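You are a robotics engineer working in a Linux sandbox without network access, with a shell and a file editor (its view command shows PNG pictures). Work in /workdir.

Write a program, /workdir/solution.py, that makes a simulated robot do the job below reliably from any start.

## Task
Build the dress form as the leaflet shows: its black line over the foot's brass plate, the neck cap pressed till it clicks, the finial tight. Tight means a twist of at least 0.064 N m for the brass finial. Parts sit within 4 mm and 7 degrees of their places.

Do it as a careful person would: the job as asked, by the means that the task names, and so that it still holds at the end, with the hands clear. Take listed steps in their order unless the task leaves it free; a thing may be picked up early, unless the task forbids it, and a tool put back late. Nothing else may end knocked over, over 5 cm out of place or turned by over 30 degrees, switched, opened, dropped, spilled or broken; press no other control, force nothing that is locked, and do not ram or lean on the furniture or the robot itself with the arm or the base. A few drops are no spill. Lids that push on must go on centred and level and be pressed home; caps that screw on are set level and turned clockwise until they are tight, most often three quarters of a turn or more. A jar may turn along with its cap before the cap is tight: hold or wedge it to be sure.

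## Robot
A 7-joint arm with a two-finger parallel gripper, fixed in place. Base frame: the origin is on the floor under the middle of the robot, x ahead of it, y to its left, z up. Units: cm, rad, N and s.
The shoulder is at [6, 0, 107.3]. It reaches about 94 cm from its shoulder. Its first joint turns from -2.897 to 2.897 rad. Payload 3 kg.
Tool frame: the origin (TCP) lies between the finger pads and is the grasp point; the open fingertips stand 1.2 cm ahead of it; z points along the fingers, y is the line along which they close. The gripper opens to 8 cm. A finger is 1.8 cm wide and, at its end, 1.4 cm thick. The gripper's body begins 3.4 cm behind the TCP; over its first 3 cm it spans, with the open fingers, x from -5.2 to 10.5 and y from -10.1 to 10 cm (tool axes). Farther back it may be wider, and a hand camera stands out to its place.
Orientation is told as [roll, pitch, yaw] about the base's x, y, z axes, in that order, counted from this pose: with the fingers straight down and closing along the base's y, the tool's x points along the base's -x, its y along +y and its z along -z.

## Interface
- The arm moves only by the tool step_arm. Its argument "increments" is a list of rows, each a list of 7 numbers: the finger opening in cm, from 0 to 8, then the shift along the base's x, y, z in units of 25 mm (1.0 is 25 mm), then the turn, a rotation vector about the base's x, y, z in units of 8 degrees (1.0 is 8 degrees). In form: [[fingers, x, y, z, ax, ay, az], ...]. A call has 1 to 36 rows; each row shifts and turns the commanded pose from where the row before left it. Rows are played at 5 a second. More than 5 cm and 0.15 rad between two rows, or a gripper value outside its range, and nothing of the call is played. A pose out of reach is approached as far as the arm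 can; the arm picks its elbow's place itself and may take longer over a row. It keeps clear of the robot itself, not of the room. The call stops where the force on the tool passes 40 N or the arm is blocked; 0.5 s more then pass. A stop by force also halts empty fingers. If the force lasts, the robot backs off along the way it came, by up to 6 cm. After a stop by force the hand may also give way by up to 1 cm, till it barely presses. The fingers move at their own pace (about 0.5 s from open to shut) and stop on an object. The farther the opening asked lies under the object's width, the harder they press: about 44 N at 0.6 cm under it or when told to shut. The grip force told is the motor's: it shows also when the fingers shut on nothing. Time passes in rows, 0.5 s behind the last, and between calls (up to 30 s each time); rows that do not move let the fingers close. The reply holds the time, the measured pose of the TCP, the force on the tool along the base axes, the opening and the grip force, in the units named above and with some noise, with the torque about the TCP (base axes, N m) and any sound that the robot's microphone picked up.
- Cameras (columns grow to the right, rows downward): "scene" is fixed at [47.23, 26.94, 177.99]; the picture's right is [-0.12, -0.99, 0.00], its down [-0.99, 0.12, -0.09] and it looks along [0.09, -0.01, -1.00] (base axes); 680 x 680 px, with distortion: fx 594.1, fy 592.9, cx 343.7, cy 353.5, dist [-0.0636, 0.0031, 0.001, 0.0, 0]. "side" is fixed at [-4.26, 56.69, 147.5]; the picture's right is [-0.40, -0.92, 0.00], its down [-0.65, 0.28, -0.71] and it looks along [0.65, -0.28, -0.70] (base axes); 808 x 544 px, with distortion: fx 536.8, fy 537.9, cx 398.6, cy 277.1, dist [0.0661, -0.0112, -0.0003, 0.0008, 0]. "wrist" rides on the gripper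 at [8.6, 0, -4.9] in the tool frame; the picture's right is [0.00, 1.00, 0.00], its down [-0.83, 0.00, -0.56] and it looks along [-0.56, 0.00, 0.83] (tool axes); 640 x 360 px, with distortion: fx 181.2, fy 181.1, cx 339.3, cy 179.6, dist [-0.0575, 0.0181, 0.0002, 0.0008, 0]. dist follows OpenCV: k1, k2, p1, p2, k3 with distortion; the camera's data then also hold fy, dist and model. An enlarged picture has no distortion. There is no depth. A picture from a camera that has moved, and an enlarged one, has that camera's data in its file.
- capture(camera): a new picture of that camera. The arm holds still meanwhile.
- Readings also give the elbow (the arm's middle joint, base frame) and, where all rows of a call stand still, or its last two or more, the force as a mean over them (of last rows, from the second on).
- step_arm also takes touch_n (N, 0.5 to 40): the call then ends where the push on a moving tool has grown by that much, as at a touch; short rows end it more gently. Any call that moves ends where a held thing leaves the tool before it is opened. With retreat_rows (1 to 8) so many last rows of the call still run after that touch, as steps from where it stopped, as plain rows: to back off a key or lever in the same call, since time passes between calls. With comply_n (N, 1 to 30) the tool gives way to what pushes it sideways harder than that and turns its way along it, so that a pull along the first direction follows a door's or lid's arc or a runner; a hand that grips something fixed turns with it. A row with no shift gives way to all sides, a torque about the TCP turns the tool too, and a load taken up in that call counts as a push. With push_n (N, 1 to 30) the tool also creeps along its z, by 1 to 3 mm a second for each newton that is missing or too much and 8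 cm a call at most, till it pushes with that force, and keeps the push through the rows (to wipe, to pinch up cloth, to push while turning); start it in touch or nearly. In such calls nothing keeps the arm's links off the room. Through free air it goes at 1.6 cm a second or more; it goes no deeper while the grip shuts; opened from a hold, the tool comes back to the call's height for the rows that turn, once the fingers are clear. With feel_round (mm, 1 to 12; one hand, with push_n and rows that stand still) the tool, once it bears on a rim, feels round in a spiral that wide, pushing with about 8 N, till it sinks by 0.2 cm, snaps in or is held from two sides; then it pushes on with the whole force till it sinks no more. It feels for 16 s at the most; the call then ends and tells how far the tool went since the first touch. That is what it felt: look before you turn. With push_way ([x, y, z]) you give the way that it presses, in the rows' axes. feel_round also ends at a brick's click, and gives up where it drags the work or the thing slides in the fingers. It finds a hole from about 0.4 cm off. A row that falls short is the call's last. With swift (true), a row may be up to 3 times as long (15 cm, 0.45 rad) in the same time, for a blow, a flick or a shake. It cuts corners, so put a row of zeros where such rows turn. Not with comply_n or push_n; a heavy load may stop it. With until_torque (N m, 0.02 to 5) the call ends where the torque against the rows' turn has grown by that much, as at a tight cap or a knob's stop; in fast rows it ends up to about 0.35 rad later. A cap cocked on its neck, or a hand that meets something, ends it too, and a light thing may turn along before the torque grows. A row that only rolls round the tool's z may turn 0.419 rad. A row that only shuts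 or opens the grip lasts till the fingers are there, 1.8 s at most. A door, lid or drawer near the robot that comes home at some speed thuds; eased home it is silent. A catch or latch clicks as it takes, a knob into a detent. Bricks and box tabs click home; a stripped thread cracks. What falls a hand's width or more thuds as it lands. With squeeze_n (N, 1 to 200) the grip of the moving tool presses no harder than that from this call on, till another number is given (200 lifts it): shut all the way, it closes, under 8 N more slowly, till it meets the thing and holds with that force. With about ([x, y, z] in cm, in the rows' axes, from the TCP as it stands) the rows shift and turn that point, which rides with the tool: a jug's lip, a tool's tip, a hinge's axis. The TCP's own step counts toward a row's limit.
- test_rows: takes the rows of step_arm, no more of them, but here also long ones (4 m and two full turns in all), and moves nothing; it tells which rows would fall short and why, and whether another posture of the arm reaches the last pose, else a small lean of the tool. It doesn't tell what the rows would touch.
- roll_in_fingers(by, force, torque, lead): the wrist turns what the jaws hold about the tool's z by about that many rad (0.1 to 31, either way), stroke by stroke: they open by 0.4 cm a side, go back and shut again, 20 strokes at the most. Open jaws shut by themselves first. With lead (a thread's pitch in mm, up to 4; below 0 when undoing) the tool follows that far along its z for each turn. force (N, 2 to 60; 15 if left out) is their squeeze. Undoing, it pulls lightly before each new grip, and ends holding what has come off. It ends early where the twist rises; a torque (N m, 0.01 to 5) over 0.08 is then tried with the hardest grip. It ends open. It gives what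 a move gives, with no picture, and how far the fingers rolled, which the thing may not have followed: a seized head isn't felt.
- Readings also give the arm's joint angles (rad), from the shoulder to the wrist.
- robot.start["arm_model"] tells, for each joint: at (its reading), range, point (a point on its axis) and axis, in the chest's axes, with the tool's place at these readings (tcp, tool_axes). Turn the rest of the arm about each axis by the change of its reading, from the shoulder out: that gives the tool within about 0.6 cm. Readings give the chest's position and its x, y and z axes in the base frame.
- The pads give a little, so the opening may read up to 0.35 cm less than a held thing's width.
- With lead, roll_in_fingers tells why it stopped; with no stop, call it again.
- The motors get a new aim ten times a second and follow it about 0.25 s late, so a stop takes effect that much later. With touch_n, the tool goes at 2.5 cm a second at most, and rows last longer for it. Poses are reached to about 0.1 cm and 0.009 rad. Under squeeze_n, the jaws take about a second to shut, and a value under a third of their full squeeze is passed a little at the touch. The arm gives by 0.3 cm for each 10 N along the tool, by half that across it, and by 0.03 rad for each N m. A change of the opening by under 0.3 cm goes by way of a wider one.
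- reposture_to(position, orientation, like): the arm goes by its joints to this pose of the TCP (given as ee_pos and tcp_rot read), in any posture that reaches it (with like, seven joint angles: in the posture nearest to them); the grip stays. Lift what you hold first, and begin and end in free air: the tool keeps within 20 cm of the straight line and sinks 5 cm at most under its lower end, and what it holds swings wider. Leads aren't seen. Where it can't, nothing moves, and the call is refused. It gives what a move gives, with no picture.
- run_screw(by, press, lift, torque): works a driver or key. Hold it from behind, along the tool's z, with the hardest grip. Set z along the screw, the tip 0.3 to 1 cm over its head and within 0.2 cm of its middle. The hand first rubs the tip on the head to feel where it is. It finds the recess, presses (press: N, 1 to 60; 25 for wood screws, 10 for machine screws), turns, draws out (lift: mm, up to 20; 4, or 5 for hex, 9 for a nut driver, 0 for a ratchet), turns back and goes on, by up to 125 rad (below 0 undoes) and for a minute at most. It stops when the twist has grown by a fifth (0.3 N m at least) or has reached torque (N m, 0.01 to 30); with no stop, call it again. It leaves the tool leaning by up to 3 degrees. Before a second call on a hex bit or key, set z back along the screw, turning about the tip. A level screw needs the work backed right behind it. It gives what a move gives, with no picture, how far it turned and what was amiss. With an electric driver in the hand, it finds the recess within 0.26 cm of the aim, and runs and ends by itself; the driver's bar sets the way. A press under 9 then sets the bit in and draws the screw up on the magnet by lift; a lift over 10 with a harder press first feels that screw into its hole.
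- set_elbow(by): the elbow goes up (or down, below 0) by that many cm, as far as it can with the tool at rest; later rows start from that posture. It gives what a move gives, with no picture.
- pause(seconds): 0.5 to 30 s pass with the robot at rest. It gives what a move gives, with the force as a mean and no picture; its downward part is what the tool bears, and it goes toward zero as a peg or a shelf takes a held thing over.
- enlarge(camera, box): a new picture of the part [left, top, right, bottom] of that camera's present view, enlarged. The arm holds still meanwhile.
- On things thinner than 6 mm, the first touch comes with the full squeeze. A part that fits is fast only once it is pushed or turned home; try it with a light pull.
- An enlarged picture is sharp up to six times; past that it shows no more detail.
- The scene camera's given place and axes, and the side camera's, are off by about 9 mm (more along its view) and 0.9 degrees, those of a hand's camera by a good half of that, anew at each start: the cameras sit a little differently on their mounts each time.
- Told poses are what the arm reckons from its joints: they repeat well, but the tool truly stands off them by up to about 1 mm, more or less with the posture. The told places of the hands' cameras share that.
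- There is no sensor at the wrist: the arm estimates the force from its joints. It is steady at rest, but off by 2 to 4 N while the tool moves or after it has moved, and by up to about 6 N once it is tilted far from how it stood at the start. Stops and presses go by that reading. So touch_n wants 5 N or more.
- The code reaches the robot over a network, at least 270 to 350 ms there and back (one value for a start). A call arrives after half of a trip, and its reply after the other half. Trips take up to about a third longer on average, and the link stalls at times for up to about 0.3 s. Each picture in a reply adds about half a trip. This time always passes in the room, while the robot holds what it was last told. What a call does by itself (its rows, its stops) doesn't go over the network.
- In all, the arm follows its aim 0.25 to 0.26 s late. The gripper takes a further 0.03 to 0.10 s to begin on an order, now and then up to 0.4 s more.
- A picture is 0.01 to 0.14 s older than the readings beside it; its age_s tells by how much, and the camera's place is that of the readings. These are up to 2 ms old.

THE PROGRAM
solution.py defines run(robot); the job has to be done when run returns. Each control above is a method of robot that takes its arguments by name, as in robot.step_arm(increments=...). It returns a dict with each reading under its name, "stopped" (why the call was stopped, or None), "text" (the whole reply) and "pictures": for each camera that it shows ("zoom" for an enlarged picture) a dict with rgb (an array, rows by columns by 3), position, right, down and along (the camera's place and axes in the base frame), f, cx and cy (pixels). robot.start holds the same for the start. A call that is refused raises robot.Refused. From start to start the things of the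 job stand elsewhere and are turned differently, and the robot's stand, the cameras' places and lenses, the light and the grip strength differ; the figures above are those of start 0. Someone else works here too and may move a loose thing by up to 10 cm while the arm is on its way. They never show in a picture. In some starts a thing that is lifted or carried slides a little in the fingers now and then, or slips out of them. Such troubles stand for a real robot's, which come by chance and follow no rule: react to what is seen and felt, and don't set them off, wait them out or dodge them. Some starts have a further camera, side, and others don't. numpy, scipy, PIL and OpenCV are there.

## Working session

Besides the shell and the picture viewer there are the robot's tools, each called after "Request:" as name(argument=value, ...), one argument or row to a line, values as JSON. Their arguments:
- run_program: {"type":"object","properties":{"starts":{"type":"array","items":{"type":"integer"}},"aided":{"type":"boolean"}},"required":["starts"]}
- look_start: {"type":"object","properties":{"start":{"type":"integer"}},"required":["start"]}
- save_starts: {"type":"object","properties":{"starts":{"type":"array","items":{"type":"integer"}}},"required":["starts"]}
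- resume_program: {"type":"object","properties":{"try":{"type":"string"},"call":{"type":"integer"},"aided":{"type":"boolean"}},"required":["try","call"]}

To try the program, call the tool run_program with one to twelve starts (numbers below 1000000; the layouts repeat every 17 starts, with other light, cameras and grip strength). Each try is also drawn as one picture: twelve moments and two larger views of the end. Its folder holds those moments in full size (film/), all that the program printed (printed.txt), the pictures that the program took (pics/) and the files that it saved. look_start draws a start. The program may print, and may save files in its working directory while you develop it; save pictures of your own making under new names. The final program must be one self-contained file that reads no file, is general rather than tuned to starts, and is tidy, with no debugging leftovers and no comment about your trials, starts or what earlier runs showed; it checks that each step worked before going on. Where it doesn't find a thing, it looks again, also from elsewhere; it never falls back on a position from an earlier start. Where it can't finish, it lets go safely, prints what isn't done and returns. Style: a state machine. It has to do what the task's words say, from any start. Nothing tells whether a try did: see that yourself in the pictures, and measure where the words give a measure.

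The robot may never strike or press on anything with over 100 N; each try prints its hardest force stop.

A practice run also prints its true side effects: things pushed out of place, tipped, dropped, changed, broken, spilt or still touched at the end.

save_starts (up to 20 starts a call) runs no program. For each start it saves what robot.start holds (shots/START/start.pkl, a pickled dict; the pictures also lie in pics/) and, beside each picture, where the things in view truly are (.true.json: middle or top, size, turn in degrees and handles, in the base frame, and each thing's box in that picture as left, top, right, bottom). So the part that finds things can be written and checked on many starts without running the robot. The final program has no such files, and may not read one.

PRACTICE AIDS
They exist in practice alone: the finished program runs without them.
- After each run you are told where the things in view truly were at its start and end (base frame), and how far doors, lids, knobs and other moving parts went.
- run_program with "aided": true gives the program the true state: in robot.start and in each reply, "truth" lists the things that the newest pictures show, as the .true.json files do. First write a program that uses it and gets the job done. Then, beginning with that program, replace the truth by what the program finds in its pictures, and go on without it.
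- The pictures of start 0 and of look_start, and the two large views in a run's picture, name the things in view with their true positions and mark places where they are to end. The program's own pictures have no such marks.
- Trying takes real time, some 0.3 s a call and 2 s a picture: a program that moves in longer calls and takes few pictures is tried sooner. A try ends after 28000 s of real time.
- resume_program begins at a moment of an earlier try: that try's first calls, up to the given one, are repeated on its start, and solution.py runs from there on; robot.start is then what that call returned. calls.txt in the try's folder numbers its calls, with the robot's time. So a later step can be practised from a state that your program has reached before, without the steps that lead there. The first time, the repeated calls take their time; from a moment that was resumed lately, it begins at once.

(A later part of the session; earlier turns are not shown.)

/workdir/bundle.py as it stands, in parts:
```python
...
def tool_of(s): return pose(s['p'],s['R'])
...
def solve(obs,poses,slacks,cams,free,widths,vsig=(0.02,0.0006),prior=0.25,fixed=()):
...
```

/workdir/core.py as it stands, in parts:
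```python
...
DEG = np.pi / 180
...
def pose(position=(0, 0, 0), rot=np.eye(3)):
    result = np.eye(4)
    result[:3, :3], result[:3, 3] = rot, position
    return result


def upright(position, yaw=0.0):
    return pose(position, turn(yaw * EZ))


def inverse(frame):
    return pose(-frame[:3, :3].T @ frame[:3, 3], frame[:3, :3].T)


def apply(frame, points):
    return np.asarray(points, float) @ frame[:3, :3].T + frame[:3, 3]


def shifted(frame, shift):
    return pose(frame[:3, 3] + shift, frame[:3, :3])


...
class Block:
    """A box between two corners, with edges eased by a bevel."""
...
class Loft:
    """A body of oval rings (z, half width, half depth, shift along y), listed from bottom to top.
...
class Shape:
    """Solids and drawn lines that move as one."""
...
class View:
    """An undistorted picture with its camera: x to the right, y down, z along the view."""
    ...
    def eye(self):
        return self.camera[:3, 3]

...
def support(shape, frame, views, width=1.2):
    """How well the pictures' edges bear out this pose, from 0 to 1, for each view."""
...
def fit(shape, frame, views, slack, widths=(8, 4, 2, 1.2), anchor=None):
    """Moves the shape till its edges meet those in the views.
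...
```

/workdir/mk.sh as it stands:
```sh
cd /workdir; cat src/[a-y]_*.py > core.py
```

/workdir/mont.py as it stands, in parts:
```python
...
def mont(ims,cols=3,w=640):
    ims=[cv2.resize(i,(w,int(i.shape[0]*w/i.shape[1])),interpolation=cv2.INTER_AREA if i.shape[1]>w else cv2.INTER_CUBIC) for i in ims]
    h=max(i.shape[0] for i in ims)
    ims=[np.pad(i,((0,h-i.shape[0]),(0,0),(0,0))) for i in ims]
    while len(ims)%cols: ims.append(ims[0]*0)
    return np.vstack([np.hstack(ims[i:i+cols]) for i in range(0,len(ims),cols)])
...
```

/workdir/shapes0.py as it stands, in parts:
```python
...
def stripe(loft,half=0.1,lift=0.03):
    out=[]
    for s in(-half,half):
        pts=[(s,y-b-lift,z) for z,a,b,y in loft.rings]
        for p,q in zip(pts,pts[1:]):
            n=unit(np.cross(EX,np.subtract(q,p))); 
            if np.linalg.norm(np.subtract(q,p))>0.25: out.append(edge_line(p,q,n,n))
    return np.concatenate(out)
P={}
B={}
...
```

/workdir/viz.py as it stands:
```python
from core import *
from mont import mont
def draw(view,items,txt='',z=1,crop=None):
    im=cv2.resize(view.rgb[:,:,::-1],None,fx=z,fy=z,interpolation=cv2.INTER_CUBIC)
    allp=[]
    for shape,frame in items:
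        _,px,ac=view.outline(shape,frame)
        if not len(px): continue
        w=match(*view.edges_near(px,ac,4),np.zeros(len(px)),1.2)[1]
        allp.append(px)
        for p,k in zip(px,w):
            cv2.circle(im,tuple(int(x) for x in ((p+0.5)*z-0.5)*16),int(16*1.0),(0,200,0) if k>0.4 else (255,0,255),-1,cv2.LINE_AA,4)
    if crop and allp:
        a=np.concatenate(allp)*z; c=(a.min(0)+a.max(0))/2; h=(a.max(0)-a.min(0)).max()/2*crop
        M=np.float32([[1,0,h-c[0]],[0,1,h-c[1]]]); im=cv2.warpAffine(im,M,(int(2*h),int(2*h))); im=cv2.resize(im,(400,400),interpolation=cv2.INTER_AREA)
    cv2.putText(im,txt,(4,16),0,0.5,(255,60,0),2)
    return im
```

```bash
cd /workdir; cat $(ls -d runs/* | tail -1)/printed.txt | cut -c1-520
```

```text
clock: 627.8; ee_pos: [62.97, 30.53, 106.35]; tcp_rot: [-0.005, -0.021, 0.255]; contact_force: [-0.3, -1.3, -0.9]; mean force: [-0.16, -1.52, -0.99]; wrist_torque: [-0.1, -0.08, -0.1]; opening: 3.53; gripper_force: 0.1; fingers rolled: 7.994; strokes: 4
    [('dress', [63.1, 30.3, 75.2], 158.0), ('pin c', [63.1, 30.3, 77.3], 24.0), ('turne', [63.1, 30.3, 79.5], 154.0), ('oval ', [63.1, 30.3, 84.0], 149.0), ('hip s', [63.0, 30.2, 86.9], 147.0), ('waist', [63.0, 30.3, 91.6], 145.0), ('bust ', [63.3, 30.7, 96.0], 142.0), ('shoul', [63.1, 30.4, 100.4], 141.0), ('neck ', [63.0, 30.3, 104.0], -66.0), ('brass', [63.0, 30.3, 105.9], -119.0)]
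clock: 664.6; ee_pos: [62.93, 30.44, 106.28]; tcp_rot: [-0.03, -0.007, 1.675]; contact_force: [1.0, -2.1, -0.2]; mean force: [0.89, -2.04, -0.39]; wrist_torque: [-0.04, 0.01, -0.16]; opening: 3.53; gripper_force: 0.1; fingers rolled: 7.994; strokes: 4
    [('dress', [63.1, 30.3, 75.2], 158.0), ('pin c', [63.1, 30.3, 77.3], 24.0), ('turne', [63.1, 30.3, 79.5], 154.0), ('oval ', [63.1, 30.3, 84.0], 149.0), ('hip s', [62.9, 30.1, 86.9], 147.0), ('waist', [63.0, 30.3, 91.6], 145.0), ('bust ', [63.3, 30.7, 96.0], 142.0), ('shoul', [63.1, 30.4, 100.4], 140.0), ('neck ', [63.0, 30.3, 104.0], -67.0), ('brass', [63.0, 30.3, 105.8], 145.0)]
clock: 690.9; ee_pos: [62.9, 30.37, 106.27]; tcp_rot: [-0.015, -0.031, 0.653]; contact_force: [0.6, -2.4, -1.4]; mean force: [0.74, -2.39, -1.61]; wrist_torque: [0.05, -0.1, 0.13]; opening: 3.53; gripper_force: 0.0; fingers rolled: 4.835; strokes: 4; stopped: the twist at the wrist rose to the torque asked for
    [('dress', [63.1, 30.3, 75.2], 158.0), ('pin c', [63.1, 30.3, 77.3], 24.0), ('turne', [63.1, 30.3, 79.5], 153.0), ('oval ', [63.1, 30.3, 84.0], 149.0), ('hip s', [63.0, 30.1, 86.9], 146.0), ('waist', [63.0, 30.3, 91.6], 144.0), ('bust ', [63.3, 30.6, 96.0], 141.0), ('shoul', [63.1, 30.4, 100.4], 139.0), ('neck ', [63.0, 30.3, 104.0], -69.0), ('brass', [63.0, 30.3, 105.7], -144.0)]
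[-0.002, 0.005, 0.733] [-0.15, -0.09, 0.0] [1.3, -1.8, -0.8] None None
[-0.002, 0.005, 0.663] [0.06, -0.07, 0.19] [1.2, -0.9, -0.6] None None
[-0.002, 0.003, 0.593] [0.29, 0.08, 0.04] [0.7, -2.0, -0.4] None None
[-0.002, 0.003, 0.527] [-0.04, 0.01, 0.19] [0.7, -2.3, -1.2] None None
[-0.002, 0.003, 0.461] [-0.02, 0.14, 0.4] [0.7, -1.1, -1.5] None None
[-0.004, 0.004, 0.386] [-0.01, 0.03, 0.11] [0.7, -1.6, -0.4] None None
[-0.003, 0.003, 0.314] [0.0, 0.01, 0.05] [-0.4, -1.8, 0.1] None None
[-0.004, 0.003, 0.248] [-0.1, 0.26, 0.0] [0.6, -1.5, 0.0] None None
[-0.003, 0.003, 0.18] [-0.05, 0.23, 0.22] [1.8, -1.8, -1.4] None None
[-0.004, 0.001, 0.113] [0.01, 0.1, 0.29] [0.4, -1.8, -1.8] None None
    [('dress', [63.1, 30.3, 75.2], 158.0), ('pin c', [63.1, 30.3, 77.3], 24.0), ('turne', [63.1, 30.3, 79.5], 148.0), ('oval ', [63.1, 30.3, 84.0], 139.0), ('hip s', [62.9, 30.2, 86.9], 136.0), ('waist', [63.0, 30.3, 91.6], 132.0), ('bust ', [63.4, 30.6, 96.0], 128.0), ('shoul', [63.1, 30.4, 100.4], 124.0), ('neck ', [63.0, 30.4, 104.0], -83.0), ('brass', [63.0, 30.4, 105.7], -161.0)]
[-0.003, 0.002, 0.033] [0.07, -0.07, 0.08] [1.0, -1.0, 0.4] None None
[-0.002, 0.002, -0.038] [0.02, -0.03, -0.18] [-0.5, -1.4, -0.1] None None
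[-0.002, 0.004, -0.108] [0.16, 0.18, -0.07] [1.1, -1.9, -0.2] None None
[-0.002, 0.002, -0.178] [0.13, 0.09, 0.02] [0.6, -1.5, -1.2] None None
[0.0, 0.002, -0.249] [0.08, 0.05, 0.12] [0.3, -1.3, -0.2] None None
[0.0, 0.002, -0.314] [0.29, -0.01, -0.03] [0.6, -2.7, -1.0] None None
[0.002, 0.002, -0.386] [-0.1, 0.14, -0.01] [1.0, -0.1, -0.4] None None
[-0.002, 0.0, -0.454] [-0.1, 0.1, 0.09] [-0.2, -1.1, -1.2] None None
[-0.002, 0.0, -0.518] [0.02, 0.13, 0.23] [0.2, -2.4, -0.8] None None
[0.0, 0.0, -0.592] [-0.01, 0.02, 0.08] [1.1, -1.2, -0.4] None None
    [('dress', [63.1, 30.3, 75.2], 157.0), ('pin c', [63.1, 30.3, 77.3], 24.0), ('turne', [63.1, 30.3, 79.5], 148.0), ('oval ', [63.1, 30.3, 84.0], 140.0), ('hip s', [62.9, 30.1, 86.9], 137.0), ('waist', [63.0, 30.3, 91.6], 133.0), ('bust ', [63.3, 30.5, 96.0], 130.0), ('shoul', [63.1, 30.4, 100.4], 126.0), ('neck ', [63.0, 30.3, 104.0], -81.0), ('brass', [63.0, 30.3, 105.7], -158.0)]
[0, -10, 0] [62.85, 20.37, 112.26] [0.002, 0.002, -0.6]
     [62.85, 20.4, 112.27] [0.0, 0.0, -0.6] [0.56, -1.17, -0.11] [ 8.543  0.02  -4.91 ] [-0.4684 -0.4677  1.5213]
     [62.85, 20.39, 112.28] [0.0, 0.0, -0.6] [0.75, -0.83, 0.11] [ 8.566  0.053 -4.89 ] [-0.4679 -0.4682  1.5208]
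[0, 0.03, 0] [62.85, 20.39, 112.28] [0.0, 0.0, -0.6]
     [62.85, 20.4, 112.28] [0.0, 0.0, -0.6] [0.65, -0.87, -0.09] [ 8.56   0.044 -4.89 ] [-0.4679 -0.4681  1.5208]
     [62.85, 20.39, 112.28] [0.0, 0.0, -0.6] [0.77, -0.79, -0.4] [ 8.566  0.053 -4.88 ] [-0.4679 -0.4682  1.5208]
[0, 0.03, 0] [62.85, 20.4, 112.28] [0.0, 0.0, -0.6]
     [62.85, 20.4, 112.28] [0.0, 0.0, -0.6] [0.78, -1.04, -0.04] [ 8.56   0.044 -4.89 ] [-0.4679 -0.4681  1.5208]
     [62.85, 20.4, 112.28] [0.0, 0.0, -0.6] [0.21, -0.93, 0.04] [ 8.56   0.044 -4.88 ] [-0.4679 -0.4682  1.5208]
[0, 0.03, 0] [62.88, 20.5, 112.27] [0.0, 0.0, -0.6]
     [62.88, 20.49, 112.28] [0.0, 0.0, -0.6] [0.4, -1.42, -0.83] [ 8.577  0.033 -4.88 ] [-0.4676 -0.4682  1.5208]
     [62.88, 20.49, 112.28] [0.0, 0.0, -0.6] [0.61, -2.26, -0.64] [ 8.577  0.033 -4.89 ] [-0.4677 -0.4681  1.5208]
[0.05, 0, 0] [63.0, 20.48, 112.26] [0.0, 0.0, -0.6]
     [62.99, 20.48, 112.28] [0.0, 0.0, -0.6] [0.52, -3.24, -1.42] [ 8.582e+00  5.000e-03 -4.860e+00] [-0.4682 -0.4683  1.521 ]
     [62.99, 20.48, 112.28] [0.0, 0.0, -0.6] [0.34, -3.34, -1.37] [ 8.582e+00  5.000e-03 -4.870e+00] [-0.4683 -0.4683  1.5209]
[0.05, 0, 0] [62.99, 20.48, 112.28] [0.0, 0.0, -0.6]
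     [62.99, 20.48, 112.28] [0.0, 0.0, -0.6] [0.21, -3.45, -0.9] [ 8.582e+00  5.000e-03 -4.870e+00] [-0.4683 -0.4683  1.521 ]
     [62.99, 20.48, 112.28] [0.0, 0.0, -0.6] [0.29, -3.68, -0.94] [ 8.582e+00  5.000e-03 -4.870e+00] [-0.4683 -0.4683  1.521 ]
[0, 0, 0.05] [62.99, 20.48, 112.28] [0.0, 0.0, -0.6]
     [62.99, 20.48, 112.28] [0.0, 0.0, -0.6] [-0.02, -3.24, -0.79] [ 8.582e+00  5.000e-03 -4.870e+00] [-0.4683 -0.4683  1.521 ]
     [62.99, 20.48, 112.28] [0.0, 0.0, -0.6] [0.08, -3.18, -0.83] [ 8.582e+00  5.000e-03 -4.870e+00] [-0.4683 -0.4683  1.521 ]
[-10, 0, 3] [52.99, 20.41, 115.28] [0.002, -0.002, -0.6]
     [52.97, 20.44, 115.3] [0.0, 0.0, -0.6] [1.11, -1.69, 0.11] [ 8.621  0.027 -4.89 ] [-0.4683 -0.4682  1.5207]
     [52.97, 20.44, 115.3] [0.0, 0.0, -0.6] [0.75, -1.94, -0.44] [ 8.596  0.044 -4.89 ] [-0.468  -0.4683  1.5206]
```

```bash
cd /workdir
python3 - <<'EOF'
s=open('shapes0.py').read()
s+='''
import pickle as _pk,os as _os
if _os.path.exists('b1.pkl'):
    for m,p in _pk.load(open('b1.pkl','rb'))[0].items(): P[m].update(p)
zs=[0,0.8,1.6,2.1,2.6,3.1,3.6,4.0]
p=P['shoulder section']
for k in ['a8','b8','y8','a9','b9','y9']: p.pop(k)
p.update(n0=1.36,n1=1.32,n2=1.28)
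def _sh(p):
    l=Loft([(z,p[f'a{i}'],p[f'b{i}'],p[f'y{i}']) for i,z in enumerate(zs)],sharp=(0,),power=p['pw'])
    n=Loft([(4.0,p['n0']),(4.6,p['n1']),(p['h'],p['n2'])],sharp=(-1,))
    return Shape([l,n,Loft([(p['h'],p['kr']),(p['kz'],p['kr']),(p['top'],p['kt'])],sharp=(0,))],[stripe(l,p['sw'],p['sl']),stripe(n,p['sw'],p['sl'])])
B['shoulder section']=_sh
for m in P:
    if 'bev' in P[m]: P[m]['bev']=0.0
    if 'sl' in P[m]: P[m]['sl']=0.02
    if 'pw' in P[m]: P[m]['pw']=2.3
P['brass finial']=dict(r0=0.78,z1=0.25,r1=0.78,z2=0.6,r2=0.55,z3=1.0,r3=0.93,z4=1.44,r4=1.10,z5=2.19,r5=1.143,top=2.8,rt=0.797)
P['dress form foot'].update(r=5.78,top=2.4)
'''
open('shapes0.py','w').write(s)
EOF
cat > t_b2.py <<'EOF'
from bundle import *
obs=[];poses={};slacks={};cams={}
holder=Shape([Block([-2,-2,0],[2,2,1.6])])
_,poses1,cams1,_=pickle.load(open('b1.pkl','rb'))
for run in ['006_start7','008_start4','008_start15','008_start11']:
    S=pickle.load(open(f'runs/{run}/shots.pkl','rb')); cams[run]=cams1[run]
    for s in S:
        n=s['tag']
        if n not in P: continue
        t=s['truth'][n]; key=(run,n); T=poses1[key].copy(); T[2,3]=t['foot_top_z'][0]
        v=View(s['pic']); poses[key]=T; slacks[key]=[0.15,0.15,0.01,0.001,0.001,0.02]
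        if n=='turned post': v.covers=[(holder,T)]
        obs.append(dict(view=v,name=n,key=key,cam=run,told=v.camera.copy(),tool=tool_of(s)))
def fingers(o): return Shape([Block([-0.9,s*o/2,-0.9],[0.9,s*(o/2+1.4),1.2]) for s in(-1,1)]+[Block([-1.1,s*(o/2+0.9),-3.4],[1.1,s*(o/2+2.6),-0.9]) for s in(-1,1)])
S=pickle.load(open('runs/007_start7/shots.pkl','rb'))
G={'pin cushion':(1.35,5.7),'turned post':(9.1,.85),'oval plate':(2.3,1.57),'hip section':(6.2,1.57),'waist section':(6.0,1.57),'bust section':(5.6,1.57),'shoulder section':(5.2,2.55),'neck cap':(1.3,2.75),'brass finial':(1.7,2.2)}
held=[]
for i,s in enumerate(S):
    n=' '.join(s['tag'].split()[:2]); kind=s['tag'].split()[-1]
    if kind not in('side','scene','lifted') or n=='pin cushion': continue
    v=View(s['pic']); tool=tool_of(s); sh=B[n](P[n])
    if kind=='lifted': v.camera=v.camera@cams['006_start7']
    best=None
    for flip in(0,np.pi):
      for k in range(1 if kind=='lifted' else 25):
        T=tool@pose([0,0,G[n][0]],np.diag([-1.,1,-1]))@upright([0,0,0],flip)
        if kind!='lifted': T=shifted(T,v.camera[:3,:2]@(np.array([k%5-2,k//5-2])*0.7))
        v.covers=[(fingers(G[n][1]),shifted(tool,apply(T,[0,0,G[n][0]])-tool[:3,3]))]
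        T=fit(sh,T,[v],[1,1,1,.03,.03,.03],(16,10,6,3,2,1.2) if kind!='lifted' else (8,4,2,1.2)); sc=support(sh,T,[v])[0]
        if best is None or sc>best[0]: best=(sc,T)
    sc,T=best; v.covers=[(fingers(G[n][1]),shifted(tool,apply(T,[0,0,G[n][0]])-tool[:3,3]))]
    rel=inverse(tool)@T
    print(s['tag'],round(sc,2),np.round(rel[:3,3]-[0,0,G[n][0]],2),np.round(rel[:3,2]/DEG,1)[:2])
    key=('h',i); poses[key]=T; slacks[key]=[0.5]*3+[0.02]*3; cams[key]=np.eye(4)
    obs.append(dict(view=v,name=n,key=key,cam=key,told=v.camera.copy(),tool=tool)); held.append(obs[-1])
C,idx,keys=solve(obs,poses,slacks,cams,list(P),(4,3,3,2,2,2,1.5,1.5,1.2,1.2),fixed=('bev','pw','sl','sw'))
for m in P: print(m,{k:round(v,3) for k,v in P[m].items()},'sup',np.round(np.mean([o['sup'] for o in obs if o['name']==m]),2),'rms',np.round(np.mean([o['rms'] for o in obs if o['name']==m]),2))
pickle.dump((P,poses,cams),open('b2.pkl','wb'))
ims=[draw(o['view'],[(B[o['name']](P[o['name']]),poses[o['key']])],o['name'],2,1.15) for o in held if o['name'][:3] in('tur','bra','nec','sho','wai')]
cv2.imwrite('v/m.png',mont(ims,5,330))
EOF
python3 t_b2.py
```

```text
turned post lifted 0.78 [-0.06 -0.13  0.03] [-0.3  0.6]
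turned post side 0.8 [-0.34 -0.28  0.22] [-0.5  0.5]
turned post scene 0.72 [ 0.2  -0.24 -0.96] [ 0.6 -0.1]
oval plate lifted 0.85 [ 0.   -0.02  0.04] [0.5 0.5]
oval plate side 0.74 [-0.41  0.11  0.16] [0.3 0. ]
oval plate scene 0.95 [ 0.51 -0.27 -0.99] [0.6 0.1]
hip section lifted 0.63 [-0.11  0.06 -0.18] [ 0.6 -1. ]
hip section side 0.8 [-0.63  0.51  0.04] [ 0.1 -0.5]
hip section scene 0.76 [ 0.53 -0.2  -1.15] [ 0.2 -0.4]
waist section lifted 0.68 [-0.12 -0.08 -0.07] [0.  0.6]
waist section side 0.76 [-0.66  0.24  0.18] [-0.2  0.3]
waist section scene 0.79 [ 0.29 -0.3  -0.99] [-0.  -0.1]
bust section lifted 0.53 [-0.11 -0.17 -0.15] [0.2 1.2]
bust section side 0.76 [-0.58  0.16  0.09] [-0.5  0.6]
bust section scene 0.65 [ 0.53 -0.29 -1.13] [-0.2  0.7]
shoulder section lifted 0.69 [-0.03 -0.02  0.04] [-0.2 -0.2]
shoulder section side 0.73 [-0.36  0.1   0.17] [-0.7  0.3]
shoulder section scene 0.69 [ 0.57 -0.31 -1.05] [-0.4 -0.1]
neck cap lifted 0.78 [-0.12 -0.   -0.02] [-0.2  0.1]
neck cap side 0.84 [-0.45 -0.24  0.29] [0.4 0.1]
neck cap scene 0.78 [ 0.24 -0.26 -0.91] [ 0.2 -0.2]
brass finial lifted 0.64 [-0.57 -0.01  0.25] [1.1 0.2]
brass finial side 0.57 [-0.24 -0.5   0.42] [-0.1  0. ]
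brass finial scene 0.46 [ 0.14 -0.18 -0.92] [0.8 1.5]
dress form foot {'r': 5.752, 'z1': 0.461, 'r1': 5.5, 'z2': 0.6, 'z3': 1.0, 'hub': 3.373, 'top': 2.358, 'hx': 0.609, 'hy': 0.457, 'px': 1.506, 'py': 3.546, 'pz0': 1.446, 'pz1': 2.214} sup 0.77 rms 0.5
turned post {'hx': 0.576, 'hy': 0.399, 'r': 0.881, 'za': 1.614, 'zb': 7.808, 'top': 9.366, 'g0': 3.769, 'g1': 4.198, 'g2': 4.695, 'rg': 0.626, 'rb': 0.83, 'bev': 0.0} sup 0.74 rms 0.5
pin cushion {'r0': 2.348, 'z1': 0.344, 'r1': 2.714, 'r2': 2.878, 'rt': 2.23, 'ri': 1.381, 'rb': 1.019, 'zb': 1.436, 'top': 1.828} sup 0.82 rms 0.71
oval plate {'a': 4.572, 'b': 3.076, 'h': 0.971, 'e': 0.154, 'hx': 1.174, 'hy': 0.782, 'th': 1.917, 'bev': 0.0, 'pw': 2.3} sup 0.83 rms 0.49
hip section {'a0': 4.601, 'b0': 3.107, 'y0': 0.089, 'a1': 4.667, 'b1': 3.204, 'y1': 0.135, 'a2': 4.662, 'b2': 3.224, 'y2': 0.164, 'a3': 4.345, 'b3': 3.04, 'y3': 0.108, 'a4': 3.895, 'b4': 2.75, 'y4': 0.039, 'h': 4.787, 'pw': 2.3, 'sw': 0.097, 'sl': 0.02, 'hx': 1.169, 'hy': 0.772, 'th': 1.931, 'bev': 0.0} sup 0.77 rms 0.55
waist section {'a0': 3.904, 'b0': 2.755, 'y0': 0.035, 'a1': 3.556, 'b1': 2.529, 'y1': 0.004, 'a2': 3.239, 'b2': 2.303, 'y2': -0.028, 'a3': 3.152, 'b3': 2.264, 'y3': -0.053, 'a4': 3.332, 'b4': 2.377, 'y4': -0.082, 'a5': 3.542, 'b5': 2.488, 'y5': -0.149, 'h': 4.595, 'pw': 2.3, 'sw': 0.098, 'sl': 0.02, 'hx': 1.15, 'hy': 0.774, 'th': 1.971, 'bev': 0.0} sup 0.78 rms 0.64
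bust section {'a0': 3.548, 'b0': 2.462, 'y0': -0.129, 'a1': 3.851, 'b1': 2.793, 'y1': -0.32, 'a2': 3.962, 'b2': 3.05, 'y2': -0.457, 'a3': 4.196, 'b3': 2.996, 'y3': -0.296, 'a4': 4.334, 'b4': 2.81, 'y4': -0.095, 'h': 4.199, 'pw': 2.3, 'sw': 0.102, 'sl': 0.02, 'hx': 1.165, 'hy': 0.781, 'th': 1.923, 'bev': 0.0} sup 0.72 rms 0.65
shoulder section {'a0': 4.328, 'b0': 2.825, 'y0': -0.104, 'a1': 4.6, 'b1': 2.623, 'y1': -0.005, 'a2': 4.799, 'b2': 2.386, 'y2': 0.068, 'a3': 4.735, 'b3': 2.159, 'y3': 0.081, 'a4': 4.33, 'b4': 1.944, 'y4': 0.087, 'a5': 3.293, 'b5': 1.683, 'y5': 0.105, 'a6': 1.865, 'b6': 1.427, 'y6': 0.092, 'a7': 1.332, 'b7': 1.35, 'y7': 0.045, 'h': 5.786, 'pw': 2.3, 'sw': 0.103, 'sl': 0.02, 'kr': 0.488, 'kz': 6.386, 'kt': 0.382, 'top': 6.575, 'n0': 1.3, 'n1': 1.312, 'n2': 1.284} sup 0.81 rms 0.51
neck cap {'r0': 1.385, 'z1': 0.574, 'r': 1.439, 'z2': 1.062, 'rt': 1.196, 'h': 1.407, 'sr': 0.292, 'sz': 2.118, 'st': 0.193, 'top': 2.296} sup 0.87 rms 0.52
brass finial {'r0': 0.786, 'z1': 0.184, 'r1': 0.742, 'z2': 0.566, 'r2': 0.573, 'z3': 0.958, 'r3': 0.96, 'z4': 1.194, 'r4': 1.097, 'z5': 1.984, 'r5': 1.142, 'top': 2.579, 'rt': 0.798} sup 0.87 rms 0.57
```

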